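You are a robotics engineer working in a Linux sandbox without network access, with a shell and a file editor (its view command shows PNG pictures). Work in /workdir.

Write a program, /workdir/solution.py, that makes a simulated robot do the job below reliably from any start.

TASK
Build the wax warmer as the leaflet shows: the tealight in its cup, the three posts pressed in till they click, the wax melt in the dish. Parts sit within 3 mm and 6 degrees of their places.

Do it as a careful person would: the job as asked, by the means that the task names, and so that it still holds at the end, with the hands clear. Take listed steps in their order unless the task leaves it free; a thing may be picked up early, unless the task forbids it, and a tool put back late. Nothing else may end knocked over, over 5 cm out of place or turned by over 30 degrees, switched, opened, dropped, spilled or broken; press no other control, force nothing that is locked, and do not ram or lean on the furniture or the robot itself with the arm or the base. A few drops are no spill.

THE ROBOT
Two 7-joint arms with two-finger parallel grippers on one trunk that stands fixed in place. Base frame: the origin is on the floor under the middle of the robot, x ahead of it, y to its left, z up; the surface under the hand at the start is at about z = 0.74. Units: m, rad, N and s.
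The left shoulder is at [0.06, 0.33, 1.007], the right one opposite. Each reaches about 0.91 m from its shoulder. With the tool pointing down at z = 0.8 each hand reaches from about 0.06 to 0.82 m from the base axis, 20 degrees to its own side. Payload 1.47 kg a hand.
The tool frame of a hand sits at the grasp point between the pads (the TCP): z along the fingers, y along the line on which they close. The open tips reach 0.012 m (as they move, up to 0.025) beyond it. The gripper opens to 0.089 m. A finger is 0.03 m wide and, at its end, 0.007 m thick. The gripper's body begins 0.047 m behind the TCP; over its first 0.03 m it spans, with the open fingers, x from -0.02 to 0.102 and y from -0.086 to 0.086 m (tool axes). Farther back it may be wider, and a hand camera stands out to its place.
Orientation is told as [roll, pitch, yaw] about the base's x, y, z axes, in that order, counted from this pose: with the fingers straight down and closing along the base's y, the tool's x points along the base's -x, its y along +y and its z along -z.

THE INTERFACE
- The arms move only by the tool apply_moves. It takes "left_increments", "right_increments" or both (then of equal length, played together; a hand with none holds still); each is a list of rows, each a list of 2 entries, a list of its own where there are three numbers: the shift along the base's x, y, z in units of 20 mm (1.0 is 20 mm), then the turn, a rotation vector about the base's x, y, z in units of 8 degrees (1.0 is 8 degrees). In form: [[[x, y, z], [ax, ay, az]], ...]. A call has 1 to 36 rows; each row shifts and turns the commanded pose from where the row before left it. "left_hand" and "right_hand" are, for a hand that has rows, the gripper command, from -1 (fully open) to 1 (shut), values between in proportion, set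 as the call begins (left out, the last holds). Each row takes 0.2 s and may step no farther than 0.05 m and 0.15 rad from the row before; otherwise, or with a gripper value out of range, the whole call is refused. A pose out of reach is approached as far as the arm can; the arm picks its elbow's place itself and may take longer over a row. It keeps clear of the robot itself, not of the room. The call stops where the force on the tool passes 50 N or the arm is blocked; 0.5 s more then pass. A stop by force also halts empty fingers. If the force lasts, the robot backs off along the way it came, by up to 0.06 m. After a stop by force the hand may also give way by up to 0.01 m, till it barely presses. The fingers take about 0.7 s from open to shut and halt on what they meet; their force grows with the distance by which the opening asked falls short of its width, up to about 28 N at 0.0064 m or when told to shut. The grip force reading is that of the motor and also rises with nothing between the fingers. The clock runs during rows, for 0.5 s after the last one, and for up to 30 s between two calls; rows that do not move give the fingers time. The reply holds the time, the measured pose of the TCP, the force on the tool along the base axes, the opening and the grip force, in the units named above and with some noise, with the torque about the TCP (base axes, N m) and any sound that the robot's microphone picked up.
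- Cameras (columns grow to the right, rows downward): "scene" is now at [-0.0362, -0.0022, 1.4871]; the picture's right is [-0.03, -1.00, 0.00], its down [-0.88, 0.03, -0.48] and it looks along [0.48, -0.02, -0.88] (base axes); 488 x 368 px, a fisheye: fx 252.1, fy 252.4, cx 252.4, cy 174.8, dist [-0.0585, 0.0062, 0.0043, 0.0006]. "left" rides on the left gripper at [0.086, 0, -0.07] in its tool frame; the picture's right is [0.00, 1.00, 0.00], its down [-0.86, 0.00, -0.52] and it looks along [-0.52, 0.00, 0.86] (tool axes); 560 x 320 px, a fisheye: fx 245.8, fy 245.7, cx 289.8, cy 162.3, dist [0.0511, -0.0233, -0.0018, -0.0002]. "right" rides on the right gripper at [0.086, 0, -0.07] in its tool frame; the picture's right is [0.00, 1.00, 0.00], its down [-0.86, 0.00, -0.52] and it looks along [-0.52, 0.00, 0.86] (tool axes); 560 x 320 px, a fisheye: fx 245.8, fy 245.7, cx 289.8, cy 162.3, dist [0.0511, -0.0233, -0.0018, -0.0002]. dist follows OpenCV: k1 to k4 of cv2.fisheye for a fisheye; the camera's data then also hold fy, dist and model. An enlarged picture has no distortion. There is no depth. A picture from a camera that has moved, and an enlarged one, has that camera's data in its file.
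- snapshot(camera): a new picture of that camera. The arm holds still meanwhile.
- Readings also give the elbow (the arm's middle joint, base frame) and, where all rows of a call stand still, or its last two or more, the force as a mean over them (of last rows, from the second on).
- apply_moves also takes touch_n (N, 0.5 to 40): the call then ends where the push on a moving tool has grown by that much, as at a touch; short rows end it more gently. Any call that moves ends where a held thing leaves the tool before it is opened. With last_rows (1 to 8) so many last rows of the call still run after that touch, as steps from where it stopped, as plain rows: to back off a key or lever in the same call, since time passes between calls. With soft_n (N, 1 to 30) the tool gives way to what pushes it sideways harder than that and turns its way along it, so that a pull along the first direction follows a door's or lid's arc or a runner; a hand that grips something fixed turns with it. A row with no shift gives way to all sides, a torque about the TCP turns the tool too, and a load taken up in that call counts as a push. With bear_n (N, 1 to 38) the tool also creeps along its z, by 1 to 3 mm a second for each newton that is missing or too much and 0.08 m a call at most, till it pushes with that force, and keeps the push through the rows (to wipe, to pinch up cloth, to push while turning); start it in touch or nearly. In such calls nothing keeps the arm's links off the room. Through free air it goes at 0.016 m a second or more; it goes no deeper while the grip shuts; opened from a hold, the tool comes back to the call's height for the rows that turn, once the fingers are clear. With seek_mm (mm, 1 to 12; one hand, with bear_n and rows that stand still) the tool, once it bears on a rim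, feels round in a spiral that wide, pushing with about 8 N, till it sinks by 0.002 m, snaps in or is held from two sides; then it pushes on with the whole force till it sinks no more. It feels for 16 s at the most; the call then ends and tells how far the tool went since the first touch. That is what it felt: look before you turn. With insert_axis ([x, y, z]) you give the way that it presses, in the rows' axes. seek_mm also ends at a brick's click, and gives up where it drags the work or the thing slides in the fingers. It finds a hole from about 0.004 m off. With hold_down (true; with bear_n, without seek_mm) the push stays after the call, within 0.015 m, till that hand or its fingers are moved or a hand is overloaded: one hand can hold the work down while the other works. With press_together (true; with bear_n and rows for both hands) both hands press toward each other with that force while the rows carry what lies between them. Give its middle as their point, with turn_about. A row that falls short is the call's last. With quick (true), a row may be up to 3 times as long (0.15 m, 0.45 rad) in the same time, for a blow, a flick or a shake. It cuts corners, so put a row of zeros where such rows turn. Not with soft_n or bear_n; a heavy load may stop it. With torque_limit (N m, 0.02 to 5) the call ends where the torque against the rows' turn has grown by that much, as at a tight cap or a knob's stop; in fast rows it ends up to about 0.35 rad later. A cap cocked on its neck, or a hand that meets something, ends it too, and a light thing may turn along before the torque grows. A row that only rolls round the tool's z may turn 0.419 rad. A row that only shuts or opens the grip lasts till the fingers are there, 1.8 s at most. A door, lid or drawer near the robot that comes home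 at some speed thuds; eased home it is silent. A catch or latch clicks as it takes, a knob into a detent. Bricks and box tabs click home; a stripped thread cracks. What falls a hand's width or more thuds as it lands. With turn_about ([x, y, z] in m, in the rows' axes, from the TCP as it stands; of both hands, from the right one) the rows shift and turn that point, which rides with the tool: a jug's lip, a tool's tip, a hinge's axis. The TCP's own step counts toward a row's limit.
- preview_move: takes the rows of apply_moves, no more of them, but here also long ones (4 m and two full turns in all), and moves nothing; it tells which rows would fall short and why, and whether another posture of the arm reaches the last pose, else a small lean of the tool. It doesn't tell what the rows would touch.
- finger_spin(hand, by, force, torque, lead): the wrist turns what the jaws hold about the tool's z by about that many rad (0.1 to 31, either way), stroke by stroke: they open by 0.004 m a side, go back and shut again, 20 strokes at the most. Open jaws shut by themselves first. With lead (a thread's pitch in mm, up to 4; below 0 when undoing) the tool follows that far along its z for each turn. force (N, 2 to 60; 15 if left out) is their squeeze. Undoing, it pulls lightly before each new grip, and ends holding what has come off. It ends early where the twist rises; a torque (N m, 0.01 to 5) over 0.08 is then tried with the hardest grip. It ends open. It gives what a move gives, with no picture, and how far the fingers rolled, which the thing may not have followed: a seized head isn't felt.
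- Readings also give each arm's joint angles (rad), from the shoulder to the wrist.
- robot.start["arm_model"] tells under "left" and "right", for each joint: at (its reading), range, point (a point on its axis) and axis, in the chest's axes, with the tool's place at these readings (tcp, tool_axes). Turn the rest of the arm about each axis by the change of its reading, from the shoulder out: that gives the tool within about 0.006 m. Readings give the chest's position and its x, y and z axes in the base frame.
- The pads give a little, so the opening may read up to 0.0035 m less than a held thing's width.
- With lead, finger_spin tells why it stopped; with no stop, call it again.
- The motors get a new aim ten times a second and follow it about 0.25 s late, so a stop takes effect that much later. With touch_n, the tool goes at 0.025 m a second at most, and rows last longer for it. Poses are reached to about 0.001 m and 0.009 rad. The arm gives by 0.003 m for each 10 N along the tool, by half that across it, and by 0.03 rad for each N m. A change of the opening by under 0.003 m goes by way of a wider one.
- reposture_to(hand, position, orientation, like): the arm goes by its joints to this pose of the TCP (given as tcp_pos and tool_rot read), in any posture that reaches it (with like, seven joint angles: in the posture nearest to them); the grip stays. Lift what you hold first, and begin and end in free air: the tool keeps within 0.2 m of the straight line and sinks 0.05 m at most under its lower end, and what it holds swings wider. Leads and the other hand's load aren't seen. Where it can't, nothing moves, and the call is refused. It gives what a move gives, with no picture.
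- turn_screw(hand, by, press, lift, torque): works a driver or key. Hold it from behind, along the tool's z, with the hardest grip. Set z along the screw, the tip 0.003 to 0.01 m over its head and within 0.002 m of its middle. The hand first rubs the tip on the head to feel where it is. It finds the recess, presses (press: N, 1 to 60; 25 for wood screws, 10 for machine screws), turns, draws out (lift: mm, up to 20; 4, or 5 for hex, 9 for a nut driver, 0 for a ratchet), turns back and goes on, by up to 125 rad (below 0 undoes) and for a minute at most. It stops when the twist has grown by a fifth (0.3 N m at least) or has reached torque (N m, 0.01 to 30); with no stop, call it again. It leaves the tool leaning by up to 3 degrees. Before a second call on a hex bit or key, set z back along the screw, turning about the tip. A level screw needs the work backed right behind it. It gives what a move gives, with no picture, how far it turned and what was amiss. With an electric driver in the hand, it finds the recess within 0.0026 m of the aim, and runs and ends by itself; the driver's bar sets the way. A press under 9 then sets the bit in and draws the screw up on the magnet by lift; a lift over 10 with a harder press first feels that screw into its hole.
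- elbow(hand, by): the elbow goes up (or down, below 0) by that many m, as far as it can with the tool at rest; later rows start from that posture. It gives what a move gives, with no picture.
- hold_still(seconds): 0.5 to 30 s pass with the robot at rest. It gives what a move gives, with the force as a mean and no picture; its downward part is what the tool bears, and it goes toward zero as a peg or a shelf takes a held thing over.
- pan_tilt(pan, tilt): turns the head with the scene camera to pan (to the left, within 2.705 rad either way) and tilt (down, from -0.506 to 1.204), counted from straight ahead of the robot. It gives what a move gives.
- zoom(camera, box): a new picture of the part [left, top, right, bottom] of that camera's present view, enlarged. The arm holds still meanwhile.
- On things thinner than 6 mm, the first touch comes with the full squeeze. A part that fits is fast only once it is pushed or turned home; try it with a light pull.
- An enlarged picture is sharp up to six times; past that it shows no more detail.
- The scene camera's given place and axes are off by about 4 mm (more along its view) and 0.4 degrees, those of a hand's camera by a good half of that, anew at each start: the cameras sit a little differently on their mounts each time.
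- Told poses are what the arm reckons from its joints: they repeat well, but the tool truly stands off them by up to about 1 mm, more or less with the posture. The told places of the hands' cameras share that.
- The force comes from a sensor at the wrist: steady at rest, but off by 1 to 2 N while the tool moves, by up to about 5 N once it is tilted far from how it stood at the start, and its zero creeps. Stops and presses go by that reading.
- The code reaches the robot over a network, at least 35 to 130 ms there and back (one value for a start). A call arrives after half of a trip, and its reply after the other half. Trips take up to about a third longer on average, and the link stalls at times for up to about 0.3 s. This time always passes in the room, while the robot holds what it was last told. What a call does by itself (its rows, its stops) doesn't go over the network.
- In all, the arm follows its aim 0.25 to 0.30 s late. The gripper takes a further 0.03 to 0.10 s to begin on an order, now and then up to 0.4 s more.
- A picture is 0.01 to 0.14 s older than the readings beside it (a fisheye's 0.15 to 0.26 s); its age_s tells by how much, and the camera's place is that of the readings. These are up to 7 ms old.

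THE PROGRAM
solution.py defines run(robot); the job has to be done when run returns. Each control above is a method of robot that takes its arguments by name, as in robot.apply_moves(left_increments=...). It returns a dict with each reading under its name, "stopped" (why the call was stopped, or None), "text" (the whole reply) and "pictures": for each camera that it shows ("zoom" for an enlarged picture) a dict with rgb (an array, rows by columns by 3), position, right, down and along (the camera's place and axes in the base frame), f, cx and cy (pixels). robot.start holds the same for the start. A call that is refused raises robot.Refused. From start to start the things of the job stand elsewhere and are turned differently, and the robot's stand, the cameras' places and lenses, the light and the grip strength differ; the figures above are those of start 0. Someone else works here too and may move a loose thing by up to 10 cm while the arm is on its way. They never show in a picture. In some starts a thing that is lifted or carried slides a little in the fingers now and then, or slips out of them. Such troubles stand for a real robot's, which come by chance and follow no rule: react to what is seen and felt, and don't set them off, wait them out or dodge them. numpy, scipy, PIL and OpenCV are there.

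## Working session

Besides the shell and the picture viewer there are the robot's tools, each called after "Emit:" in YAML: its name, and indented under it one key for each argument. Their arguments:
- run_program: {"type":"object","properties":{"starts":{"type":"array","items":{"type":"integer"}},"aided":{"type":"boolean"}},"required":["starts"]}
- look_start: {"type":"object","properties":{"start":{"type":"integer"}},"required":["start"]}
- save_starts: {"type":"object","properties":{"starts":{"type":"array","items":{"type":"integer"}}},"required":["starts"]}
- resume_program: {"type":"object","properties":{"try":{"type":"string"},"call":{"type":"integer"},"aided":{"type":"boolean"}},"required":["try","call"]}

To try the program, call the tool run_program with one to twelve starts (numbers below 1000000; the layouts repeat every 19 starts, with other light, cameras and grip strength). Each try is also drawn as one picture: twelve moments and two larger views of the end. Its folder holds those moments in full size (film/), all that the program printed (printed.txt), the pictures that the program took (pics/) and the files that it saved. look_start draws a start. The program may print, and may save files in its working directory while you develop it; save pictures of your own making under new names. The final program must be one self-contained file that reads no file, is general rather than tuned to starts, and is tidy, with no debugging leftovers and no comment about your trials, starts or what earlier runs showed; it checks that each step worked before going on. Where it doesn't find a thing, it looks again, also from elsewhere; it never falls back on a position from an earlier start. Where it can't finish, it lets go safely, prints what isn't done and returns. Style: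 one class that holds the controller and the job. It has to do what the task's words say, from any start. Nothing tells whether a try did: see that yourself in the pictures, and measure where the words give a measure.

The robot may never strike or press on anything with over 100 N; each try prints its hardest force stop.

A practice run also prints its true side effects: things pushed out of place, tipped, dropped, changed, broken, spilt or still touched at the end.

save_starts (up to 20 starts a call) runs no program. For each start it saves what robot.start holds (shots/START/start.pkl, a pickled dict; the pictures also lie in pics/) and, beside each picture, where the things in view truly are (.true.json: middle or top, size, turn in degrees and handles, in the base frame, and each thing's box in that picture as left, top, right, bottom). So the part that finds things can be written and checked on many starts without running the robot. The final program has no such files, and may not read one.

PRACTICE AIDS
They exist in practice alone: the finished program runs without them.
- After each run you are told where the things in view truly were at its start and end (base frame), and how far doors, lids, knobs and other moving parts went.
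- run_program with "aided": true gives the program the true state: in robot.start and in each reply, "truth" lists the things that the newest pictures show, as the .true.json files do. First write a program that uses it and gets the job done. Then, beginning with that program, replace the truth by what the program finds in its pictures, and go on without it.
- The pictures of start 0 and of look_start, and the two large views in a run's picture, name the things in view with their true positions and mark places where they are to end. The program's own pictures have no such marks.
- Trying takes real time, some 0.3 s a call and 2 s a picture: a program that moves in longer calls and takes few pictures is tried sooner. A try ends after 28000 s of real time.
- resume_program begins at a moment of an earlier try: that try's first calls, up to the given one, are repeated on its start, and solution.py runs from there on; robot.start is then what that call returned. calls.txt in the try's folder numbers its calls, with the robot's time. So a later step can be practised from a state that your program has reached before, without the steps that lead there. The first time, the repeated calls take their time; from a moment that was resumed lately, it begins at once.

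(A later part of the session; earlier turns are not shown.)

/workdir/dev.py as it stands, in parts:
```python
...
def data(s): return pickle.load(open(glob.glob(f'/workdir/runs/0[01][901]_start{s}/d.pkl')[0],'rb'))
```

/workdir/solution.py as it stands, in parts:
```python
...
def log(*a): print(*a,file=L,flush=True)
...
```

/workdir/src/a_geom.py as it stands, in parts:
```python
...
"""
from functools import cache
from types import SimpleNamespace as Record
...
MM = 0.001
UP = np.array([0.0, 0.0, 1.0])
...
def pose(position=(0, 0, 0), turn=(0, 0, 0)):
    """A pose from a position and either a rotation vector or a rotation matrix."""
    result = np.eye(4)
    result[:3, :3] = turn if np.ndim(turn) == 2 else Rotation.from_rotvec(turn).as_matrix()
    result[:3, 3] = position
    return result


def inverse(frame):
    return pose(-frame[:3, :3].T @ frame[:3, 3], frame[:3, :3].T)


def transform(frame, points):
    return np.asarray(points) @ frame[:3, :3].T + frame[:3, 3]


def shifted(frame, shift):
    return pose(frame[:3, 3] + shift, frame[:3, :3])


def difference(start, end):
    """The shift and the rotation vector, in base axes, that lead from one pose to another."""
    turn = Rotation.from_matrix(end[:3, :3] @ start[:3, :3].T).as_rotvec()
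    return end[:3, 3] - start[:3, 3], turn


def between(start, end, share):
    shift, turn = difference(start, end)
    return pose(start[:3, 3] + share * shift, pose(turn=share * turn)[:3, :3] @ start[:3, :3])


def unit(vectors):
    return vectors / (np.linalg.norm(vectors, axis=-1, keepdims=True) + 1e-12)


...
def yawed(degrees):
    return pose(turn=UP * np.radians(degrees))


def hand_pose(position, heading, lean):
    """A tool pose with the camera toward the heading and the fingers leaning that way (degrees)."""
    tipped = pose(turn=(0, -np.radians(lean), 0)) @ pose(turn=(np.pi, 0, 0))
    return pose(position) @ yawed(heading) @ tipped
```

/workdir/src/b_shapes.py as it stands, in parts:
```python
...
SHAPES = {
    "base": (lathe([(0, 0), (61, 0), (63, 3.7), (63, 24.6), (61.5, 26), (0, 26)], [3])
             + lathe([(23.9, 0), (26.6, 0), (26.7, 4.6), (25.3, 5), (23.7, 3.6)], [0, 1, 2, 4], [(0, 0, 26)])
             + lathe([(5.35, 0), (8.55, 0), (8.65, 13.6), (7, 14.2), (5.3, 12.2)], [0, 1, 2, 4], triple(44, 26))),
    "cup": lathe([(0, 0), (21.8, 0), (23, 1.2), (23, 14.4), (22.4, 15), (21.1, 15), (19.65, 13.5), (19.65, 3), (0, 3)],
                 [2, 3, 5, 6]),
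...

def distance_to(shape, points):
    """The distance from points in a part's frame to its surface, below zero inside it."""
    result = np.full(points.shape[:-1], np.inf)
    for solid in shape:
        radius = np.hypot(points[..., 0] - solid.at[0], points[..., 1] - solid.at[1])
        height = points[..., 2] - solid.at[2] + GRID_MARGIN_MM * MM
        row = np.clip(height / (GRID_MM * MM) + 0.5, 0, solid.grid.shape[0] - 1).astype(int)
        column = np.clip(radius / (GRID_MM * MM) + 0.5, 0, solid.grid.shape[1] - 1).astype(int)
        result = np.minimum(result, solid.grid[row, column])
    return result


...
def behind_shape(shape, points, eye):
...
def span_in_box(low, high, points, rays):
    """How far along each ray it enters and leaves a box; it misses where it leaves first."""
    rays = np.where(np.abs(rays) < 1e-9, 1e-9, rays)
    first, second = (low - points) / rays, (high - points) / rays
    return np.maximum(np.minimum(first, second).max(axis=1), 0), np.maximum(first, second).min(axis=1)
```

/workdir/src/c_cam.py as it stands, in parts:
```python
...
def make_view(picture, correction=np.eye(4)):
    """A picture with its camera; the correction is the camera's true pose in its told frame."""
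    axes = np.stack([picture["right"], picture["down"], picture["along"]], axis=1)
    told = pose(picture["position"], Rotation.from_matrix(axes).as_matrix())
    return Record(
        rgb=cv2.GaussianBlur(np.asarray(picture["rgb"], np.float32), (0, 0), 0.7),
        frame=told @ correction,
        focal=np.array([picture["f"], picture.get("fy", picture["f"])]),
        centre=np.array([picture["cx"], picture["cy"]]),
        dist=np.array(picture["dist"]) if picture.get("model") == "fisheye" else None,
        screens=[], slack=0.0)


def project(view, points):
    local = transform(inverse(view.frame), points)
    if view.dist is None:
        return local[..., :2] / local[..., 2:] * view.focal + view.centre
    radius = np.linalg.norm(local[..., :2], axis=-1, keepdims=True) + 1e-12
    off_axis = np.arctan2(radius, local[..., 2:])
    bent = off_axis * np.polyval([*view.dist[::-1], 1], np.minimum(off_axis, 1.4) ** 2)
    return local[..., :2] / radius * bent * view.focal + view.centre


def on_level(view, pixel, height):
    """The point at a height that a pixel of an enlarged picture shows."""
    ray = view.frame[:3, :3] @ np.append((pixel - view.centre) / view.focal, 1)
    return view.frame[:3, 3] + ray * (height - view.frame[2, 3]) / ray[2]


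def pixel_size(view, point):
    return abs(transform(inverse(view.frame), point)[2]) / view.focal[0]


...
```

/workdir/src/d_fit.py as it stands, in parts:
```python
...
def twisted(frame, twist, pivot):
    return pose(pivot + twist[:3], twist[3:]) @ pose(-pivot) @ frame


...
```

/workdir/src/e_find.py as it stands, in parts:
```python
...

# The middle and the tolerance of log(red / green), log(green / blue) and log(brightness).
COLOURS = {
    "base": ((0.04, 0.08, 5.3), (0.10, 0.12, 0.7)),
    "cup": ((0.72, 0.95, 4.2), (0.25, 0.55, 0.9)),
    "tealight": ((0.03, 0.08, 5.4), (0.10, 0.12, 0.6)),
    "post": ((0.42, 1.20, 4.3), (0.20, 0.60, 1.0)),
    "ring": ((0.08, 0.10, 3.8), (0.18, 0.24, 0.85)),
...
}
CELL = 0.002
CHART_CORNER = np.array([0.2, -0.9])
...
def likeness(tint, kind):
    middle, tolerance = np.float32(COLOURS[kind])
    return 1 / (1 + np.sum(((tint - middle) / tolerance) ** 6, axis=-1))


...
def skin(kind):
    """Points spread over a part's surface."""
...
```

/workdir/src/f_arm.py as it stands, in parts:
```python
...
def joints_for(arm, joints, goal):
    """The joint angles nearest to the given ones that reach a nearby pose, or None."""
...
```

```bash
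cd /workdir && cat runs/015_start17/log.txt
```

```text
{'at': [1.42541, -0.47578, -0.86865, 2.15984, -0.36949, 1.31999, -2.43107], 'range': [[-3.05433, 3.05433], [-2.02458, 2.05949], [-3.05433, 3.05433], [-0.05236, 3.15905], [-3.05433, 3.05433], [-1.65806, 3.10669], [-3.05433, 3.05433]], 'point': [[0.06, -0.33, 0.0], [0.06, -0.33, 0.0], [0.0405, -0.4628, 0.2605], [0.0846, -0.4388, 0.276], [0.3679, -0.2318, 0.2611], [0.3679, -0.2318, 0.2611], [0.4255, -0.1822, 0.1641]], 'axis': [[0.0, 0.0, 1.0], [-0.9894, 0.145, 0.0], [-0.0664, -0.4532, 0.889], [-0.5407, 0.7651, 0.3497], [0.7342, 0.6321, -0.2479], [-0.6525, 0.7578, -0.0003], [0.0003, -0.0001, -1.0]], 'slides': [False, False, False, False, False, False, False], 'tcp': [0.4255, -0.1822, 0.0143], 'tool_axes': [[-1.0, -0.0004, -0.0003], [-0.0004, 1.0, -0.0001], [0.0003, -0.0001, -1.0]]}
[  50.  370. -150.] err [-0.4 -0.6  0.7] [ 0.07  0.15 -0.08] [-0.1, 0.1, 0.1] None
[0. 0. 0.] err [-0.4 -0.8  0.8] [ 0.11  0.04 -0.08] [-0.3, 0.1, -0.1] None
[  0.   0. -15.] err [-0.7 -0.2  0.3] [ 0.07  0.15 -0.08] [0.0, 0.2, 0.1] None
[  0.   0. -10.] err [-0.5 -0.3  0.7] [ 0.11  0.04 -0.08] [0.0, 0.1, 0.3] None
[ 0.  0. -5.] err [-0.6 -0.3 -0.1] [ 0.07  0.15 -0.08] [0.1, 0.1, -0.1] None
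[ 0.  0. -5.] err [-0.7 -0.2  0.8] [ 0.11  0.04 -0.08] [-0.1, 0.4, 0.3] None
[ 0.7  0.  -3. ] err [-0.1  0.   0.3] [ 0.07  0.15 -0.08] [0.0, 0.1, 0.3] None
[ 0.   0.7 -3. ] err [-0.3 -0.8  0.1] [ 0.07  0.15 -0.08] [-0.1, 0.2, 0.2] None
[ 0.  0. -5.] err [-0.3 -0.7  0.4] [ 0.07  0.15 -0.08] [-0.1, 0.3, -0.1] None
[0.5 0.  0. ] err [-0.7 -0.6  0.5] [ 0.11  0.04 -0.08] [0.0, 0.4, 0.1] None
[-0.5  0.   0. ] err [-0.2 -0.6  0.5] [ 0.11  0.04 -0.08] [0.0, 0.3, 0.0] None
[-0.5  0.   0. ] err [-0.7 -0.7  0.4] [ 0.11  0.04 -0.08] [0.2, 0.4, 0.0] None
[ 0.  -0.5  0. ] err [-0.7 -0.3  0.3] [ 0.11  0.04 -0.08] [0.1, 0.4, 0.0] None
[ 0.  -0.5  0. ] err [-0.8 -0.8  0.3] [ 0.11  0.04 -0.08] [0.1, 0.5, 0.0] None
[ 0.  0. -5.] err [-0.7 -0.8  0.4] [ 0.07  0.15 -0.08] [0.2, 0.3, 0.2] None
[ 0.  0. 10.] err [-0.4 -0.6  0.5] [ 0.11  0.04 -0.08] [0.1, 0.2, 0.0] None
[169.8  50.3  41. ] err [-0.6 -0.2  0.1] [-0.07 -0.07 -0.06] [-0.2, 0.0, 0.4] None
[0. 0. 0.] err [-0.4 -0.2  0.3] [-0.07 -0.07 -0.06] [-0.1, 0.2, 0.5] None
[  0.   0. -15.] err [-0.3 -0.1  0.3] [-0.07 -0.07 -0.06] [0.1, 0.1, 0.6] None
[  0.   0. -10.] err [-0.6 -0.   0.1] [-0.07 -0.07 -0.06] [0.1, 0.2, 0.4] None
[ 0.  0. -5.] err [-0.4  0.2  0.2] [-0.07 -0.07 -0.06] [0.1, 0.2, 0.5] None
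[ 0.  0. -5.] err [-0.4 -0.7  0.3] [-0.13  0.03 -0.06] [0.4, 0.1, 0.5] None
[ 0.7  0.  -3. ] err [ 0.2 -0.8  0.6] [-0.1  -0.02 -0.06] [0.2, 0.2, 0.4] None
[ 0.   0.7 -3. ] err [ 0.1 -0.5  0.4] [-0.1  -0.02 -0.06] [0.1, 0.2, 0.6] None
[ 0.  0. -5.] err [ 0.1 -0.3  0.1] [-0.1  -0.02 -0.06] [0.3, 0.2, 0.5] None
[0.5 0.  0. ] err [-0.3 -0.2  0.4] [-0.1  -0.02 -0.06] [0.2, 0.2, 0.5] None
[-0.5  0.   0. ] err [ 0.2 -0.2  0.4] [-0.1  -0.02 -0.06] [0.3, 0.3, 0.5] None
[-0.5  0.   0. ] err [-0.3 -0.2  0.4] [-0.1  -0.02 -0.06] [0.4, 0.3, 0.5] None
[ 0.  -0.5  0. ] err [-0.3  0.3  0.4] [-0.1  -0.02 -0.06] [0.3, 0.3, 0.3] None
[ 0.  -0.5  0. ] err [-0.3 -0.4  0.3] [-0.1  -0.02 -0.06] [0.4, 0.1, 0.3] None
[ 0.  0. -5.] err [-0.1 -0.4  0.2] [-0.1  -0.02 -0.06] [0.1, 0.1, 0.6] None
[ 0.  0. 10.] err [-0.1 -0.3  0.7] [-0.1  -0.02 -0.06] [0.2, 0.0, 0.2] None
```

```bash
cd /workdir && cat > t5.py <<'E'
from dev import *
for s in (5,8,14):
    D=data(s)
    for h in('left','right'):
        M=[]
        for z,(p,R),*_ in D['base',h]+[D['fing',h]]:
            m=inverse(pose(p,R))@make_view(z).frame; M.append(np.r_[m[:3,3]*1000,np.degrees(Rotation.from_matrix(m[:3,:3]).as_euler('xyz'))])
        print(s,h,np.mean(M,0).round(2),np.std(M,0).round(2))
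print(D['fing','left'][0]['cx'],D['fing','left'][0]['cy'],D['fing','left'][0]['f'])
E
python t5.py; cat m6.py | head -40
```

```text
5 left [ 85.5    0.19 -70.62 -31.14   0.01  89.97] [0.7  0.56 0.21 0.04 0.05 0.02]
5 right [ 85.53   0.01 -69.69 -31.13   0.01  89.97] [0.35 0.21 0.12 0.04 0.03 0.04]
8 left [ 85.73  -0.18 -70.27 -31.16   0.02  89.97] [0.52 0.42 0.2  0.03 0.04 0.04]
8 right [ 85.41  -0.07 -69.93 -31.14  -0.01  89.97] [0.25 0.23 0.22 0.08 0.04 0.04]
14 left [ 85.56   0.11 -70.45 -31.15   0.    89.98] [0.61 0.55 0.22 0.04 0.03 0.03]
14 right [ 85.51  -0.05 -69.74 -31.13   0.01  89.99] [0.26 0.18 0.19 0.04 0.05 0.03]
279.4 141.0 379.4
from dev import *
from scipy.optimize import least_squares
DD={s:data(s) for s in range(19)}
# nominal mount
M=[inverse(pose(*D['fing',h][1]))@make_view(D['fing',h][0]).frame for D in DD.values() for h in('left','right')]
print('mount',np.mean([m[:3,3] for m in M],0),np.std([m[:3,3] for m in M],0),np.mean([m[:3,2] for m in M],0),np.std([m[:3,2] for m in M],0))
MOUNT=pose(np.mean([m[:3,3] for m in M],0),Rotation.from_matrix([m[:3,:3] for m in M]).mean().as_matrix())
ref={}
for s in (5,8,14,17):
    D=DD[s]; g=true_pose(D['T']['warmer base'][0])
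    for h in('left','right'):
        V=[make_view(z) for z,_ in D['base',h]]
        R=[refine(SHAPES['base'],g,v,freedom(4,[.4,.4,2]),widths=(20,16,10,6,3,2,1,1)) for v in V]
        ok=[i for i,r in enumerate(R) if r[1]>0.55]
        def res(x):
            c=pose(x[:3],x[3:6]); B=twisted(g,[x[6],x[7],0,0,0,x[8]],g[:3,3]); r=[x[6:8]/0.0007,x[3:6]/0.004]
            for i in ok:
                d,w=difference(B,V[i].frame@c@inverse(V[i].frame)@R[i][0]); r+=[d/0.0004,w/0.003]
            return np.concatenate(r)
        o=least_squares(res,np.zeros(9),x_scale=1e-3); ref[s,h]=o.x[:6]
        print(s,h,len(ok),np.round(o.x*1000,1),round(np.std(o.fun),2))
L=np.array([[[14.8,45.8,10.8],[14.8,50.4,10.8]],[[11,44.9,12],[-11,44.9,12]],[[-15,44.4,7],[-15,44.4,-20]],[[16,51.4,7],[16,51.4,-3]]])*MM
def lines(L):
    t=np.linspace(0,1,14)[:,None]; P=[];T=[];I=[]
    for sg in(1,-1):
        for k,(a,b) in enumerate(L*(1,sg,1)): P.append(a+t*(b-a)); T.append(np.tile(unit(b-a),(len(t),1))); I+=[(k,sg,float(u)) for u in t[:,0]]
    return (np.concatenate(P),np.concatenate(T)),I
for it in range(4):
    sh,I=lines(L); out={}; E=[]
    for s,D in DD.items():
        for h in('left','right'):
            z,(p,R),w=D['fing',h]; v=make_view(z); tool=pose(p,R)
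            f,sc=refine(sh,tool,v,freedom(3,0.25),pivot=v.frame[:3,3],widths=(24,16,8,4,2,1.5,1,1))
            c=inverse(v.frame)@tool@inverse(f)@v.frame
            out[s,h]=(np.concatenate(difference(np.eye(4),c)),sc)
            if it==0:
                if (s,h) not in ref: continue
                f=v.frame@inverse(pose(ref[s,h][:3],ref[s,h][3:]))@inverse(v.frame)@tool
            P=transform(f,sh[0]); px=project(v,P); n=unit(project(v,P+1e-4*sh[1]@f[:3,:3].T)-px)[:,::-1]*(1,-1)
            off,st=edge_peaks(v,px,n,10); d=off[np.arange(len(px)),st.argmax(1)]
```

```bash
cd /workdir && python - <<'E'
from dev import *
DD={s:data(s) for s in range(19)}
M=[inverse(pose(*D['fing',h][1]))@make_view(D['fing',h][0]).frame for D in DD.values() for h in('left','right')]
print(np.mean([m[:3,3] for m in M],0)*1000,np.degrees(Rotation.from_matrix([m[:3,:3] for m in M]).mean().as_euler('xyz')))
E
python - <<'E'
p='/workdir/src/e_find.py'; s=open(p).read()
a=s.index('# The middle and'); b=s.index('CELL = 0.002')
s=s[:a]+s[b:]
s=s.replace("""    middle, tolerance = np.float32(COLOURS[kind])
    return 1 / (1 + np.sum(((tint - middle) / tolerance) ** 6, axis=-1))
""","""    \"\"\"From 0 to 1: how well tints suit a part. Glazed parts may also mirror the lamp.\"\"\"
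    middle, tolerance = np.float32(KINDS[kind].colour)
    alike = 1 / (1 + np.sum(((tint - middle) / tolerance) ** 6, axis=-1))
    return np.maximum(alike, 0.5 * (tint[..., 2] > 5.5)) if kind in ("cup", "dish") else alike
""")
open(p,'w').write(s)
p='/workdir/src/b_shapes.py'; s=open(p).read()
s=s.replace('''

def distance_to(''','''
# colour: middle and tolerance of log(red / green), log(green / blue) and log(brightness).
# width: across the grip. tips: heights for the fingertips on the part, the best first.
# guard: how high the fingertips must stay on the seated part. step: the turn that leaves it alike.
KINDS = {
    "base": Record(colour=((0.04, 0.08, 5.3), (0.10, 0.12, 0.7))),
    "cup": Record(colour=((0.72, 0.95, 4.2), (0.25, 0.55, 0.9)), width=46, tips=(4, 7, 10.5), guard=6, step=15),
    "tealight": Record(colour=((0.03, 0.08, 5.4), (0.10, 0.12, 0.6)), width=38, tips=(8, 11.5), guard=12.5, step=15),
    "post": Record(colour=((0.42, 1.20, 4.3), (0.20, 0.60, 1.0)), width=10, tips=(42, 55), guard=16, step=15),
    "ring": Record(colour=((0.08, 0.10, 3.8), (0.18, 0.24, 0.85)), width=55, tips=(2, 4), guard=-50, step=120),
    "dish": Record(colour=((-0.52, 0.02, 4.5), (0.38, 0.15, 1.0)), width=58, tips=(12, 16), guard=11, step=15),
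    "melt": Record(colour=((0.60, -0.20, 4.8), (0.32, 0.20, 1.0)), width=33.5, tips=(5.5, 8), guard=14, step=15),
}


def distance_to(''')
open(p,'w').write(s)
p='/workdir/src/c_cam.py'; s=open(p).read()
s=s.replace("local[..., :2] / local[..., 2:] *","local[..., :2] / np.maximum(local[..., 2:], MM) *").replace("screens=[], slack=0.0)","screens=[])")
a=s.index('def on_level'); b=s.index('def pixel_size'); s=s[:a]+s[b:]
open(p,'w').write(s)
E
cat >> src/f_arm.py <<'E'


def steps_along(path, shift, turn=0.14):
    """The poses that lead along a path in steps of at most this shift and turn."""
    for start, end in zip(path, path[1:]):
        length, swing = np.linalg.norm(difference(start, end), axis=1)
        count = int(np.ceil(max(length / shift, swing / turn) - 1e-6))
        yield from (between(start, end, (k + 1) / count) for k in range(count))


def joints_after(arm, joints, path):
    """The joint angles at a path's end, or None if it leads near a limit or a straight joint."""
    for goal in steps_along(path, 0.06, 0.25):
        joints = joints_for(arm, joints, goal)
        if joints is None or joints[3] < 0.5 or joints[5] < 0.2:
            return None
        if np.any(joints < arm.limits[:, 0] + 0.1) or np.any(joints > arm.limits[:, 1] - 0.1):
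            return None
    return joints


def strain(arm, tools):
    """How awkward tool poses are for an arm: stretched, cramped, leaning or twisted."""
    fingers, reach = tools[..., :3, 2], tools[..., :3, 3] - arm.points[0]
    stretch = np.linalg.norm(reach - 0.247 * fingers, axis=-1)
    lean = np.degrees(np.arccos(np.clip(-fingers[..., 2], -1, 1)))
    twist = np.degrees(np.arccos(np.clip(np.sum(unit(np.cross(reach, UP)) * tools[..., :3, 1], axis=-1), -1, 1)))
    cost = (np.maximum(np.abs(stretch - 0.5) - 0.14, 0) / 0.04) ** 2 + (lean / 25) ** 2 + (twist / 70) ** 2
    return np.where((stretch < 0.725) & (lean < 65), cost, np.inf)


# ---------------------------------------------------------------------------- the gripper

WIDEST = 0.0888
CAMERA_MOUNT = pose((0.0858, 0, -0.0701), Rotation.from_euler("xyz", (-31.14, 0, 90), degrees=True).as_matrix())
FINGER_EDGES = np.array([[(14.3, 45.8, 10.4), (14.7, 50.4, 10.7)], [(11, 45.27, 11.8), (-11, 45.27, 11.8)],
                         [(-14.9, 44.64, 7), (-14.9, 44.63, -20)], [(15.9, 51.25, 7), (15.9, 51.26, -3)]]) * MM


def open_finger_outline():
    ends = np.concatenate([FINGER_EDGES, FINGER_EDGES * (1, -1, 1)])
    return (np.linspace(ends[:, 0], ends[:, 1], 14, axis=1).reshape(-1, 3),
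            np.repeat(unit(ends[:, 1] - ends[:, 0]), 14, axis=0))


def tip_reach(opening):
    """How far the fingertips reach beyond the TCP."""
    return np.sqrt(0.055 ** 2 - (opening / 2 - 0.0089) ** 2) - 0.03


def finger_boxes(opening):
    """Corners of the pads, their backs and the knuckles in the tool frame."""
    inner, tip = opening / 2 / MM, tip_reach(opening) / MM
    boxes = np.array([[(-15.5, inner, tip - 41), (15.5, inner + 7, tip)],
                      [(-8.5, inner + 7, tip - 45), (8.5, inner + 14, tip - 8)],
                      [(-14, inner, tip - 70), (14, inner + 20, tip - 35)]]) * MM
    return [np.sort(box * (1, side, 1), axis=0) for box in boxes for side in (1, -1)]


def box_skin(low, high, spacing):
    grid = np.stack(np.meshgrid(*[np.linspace(a, b, int((b - a) / spacing) + 2) for a, b in zip(low, high)]), axis=-1)
    return grid[np.any(np.isclose(grid, low) | np.isclose(grid, high), axis=-1)]


@cache
def pad_points(opening):
    return np.concatenate([box_skin(*box, 0.004) for box in finger_boxes(opening)[:2]])


@cache
def gripper_points(opening):
    """Points on the fingers and, with a margin, on the linkage, the body and the camera."""
    linkage = 58 + 0.35 * opening / MM
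    body = np.array([[(-20, -linkage, -80), (20, linkage, -42)], [(-37, -52, -250), (37, 52, -47)],
                     [(-62, -20, -125), (-32, 20, -80)], [(37, -20, -100), (107, 20, -57)]]) * MM
    return np.concatenate([pad_points(opening)] + [box_skin(*box, 0.007) for box in finger_boxes(opening)[2:]]
                          + [box_skin(low - 0.005, high + 0.005, 0.011) for low, high in body])


def finger_screen(tool, opening):
    def hides(points, eye):
        points, eye = transform(inverse(tool), points), transform(inverse(tool), eye)
        spans = [span_in_box(*box, points, unit(eye - points)) for box in finger_boxes(opening)]
        return np.any([leave > enter for enter, leave in spans], axis=0)
    return hides


def shape_screen(shape, frame):
    return lambda points, eye: behind_shape(shape, transform(inverse(frame), points), transform(inverse(frame), eye))


@cache
def grasps(kind):
    """Tool poses in a part's frame that close on its outer wall, and what speaks against each."""
    width = KINDS[kind].width * MM
    poses, costs = [], []
    for (rank, tip), pitch, offset in product(enumerate(KINDS[kind].tips), (0, 15, 30, 40, 50, -15, -30, -40, -50), (0, 7, -7)):
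        if pitch and offset:
            continue
        tool = hand_pose((0, 0, 0), 0, pitch)
        corner = np.clip(-pitch * (0.3 if kind == "post" else 0.6), -11, 11) * MM
        contact = transform(tool, (corner - offset * MM, 0, tip_reach(width) - 0.004))
        lowest = transform(tool, pad_points(width))[:, 2].min()
        for azimuth in range(0, 360, 15):
            grasp = yawed(azimuth) @ shifted(tool, (-contact[0], 0, tip * MM - lowest))
            if min(distance_to(SHAPES[kind], transform(grasp, gripper_points(width + play))).min()
                   for play in (0.003, 0.01)) > 0.7 * MM:
                poses.append(grasp)
                costs.append(2.0 * rank + 0.3 * bool(offset))
    return np.array(poses), np.array(costs)
E
sed -i 's/^from functools import cache/from functools import cache\nfrom itertools import product/' src/a_geom.py
python - <<'E'
from dev import *
for k in list(KINDS)[1:]:
    t=time.time(); P,c=grasps(k); print(k,len(P),time.time()-t,len(gripper_points(.05)),len(pad_points(.05)),len(skin(k)))
P,c=grasps('ring')
print(sorted({(round(np.degrees(np.arctan2(p[0,1],-p[1,1])))%120,round(np.degrees(np.arcsin(p[2,0]))),float(cc)) for p,cc in zip(P,c) if cc<1}))
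E
```

```text
[ 85.4818  -0.1289 -70.0872] [-31.1355   0.0117  89.9896]
cup 792 0.14977192878723145 2528 508 154
tealight 528 0.11435484886169434 2528 508 75
post 528 0.09961175918579102 2528 508 48
ring 132 0.44352149963378906 2528 508 168
dish 528 0.0984961986541748 2528 508 230
melt 528 0.10115599632263184 2528 508 60
[(0, -50, 0.0), (0, -40, 0.0), (0, -30, 0.0), (0, 0, 0.3), (0, 15, 0.0), (0, 30, 0.0), (0, 40, 0.0), (0, 50, 0.0), (15, -50, 0.0), (45, 50, 0.0), (60, -50, 0.0), (60, -40, 0.0), (60, -30, 0.0), (60, -15, 0.0), (60, 0, 0.3), (60, 30, 0.0), (60, 40, 0.0), (60, 50, 0.0), (75, 50, 0.0), (105, -50, 0.0)]
```

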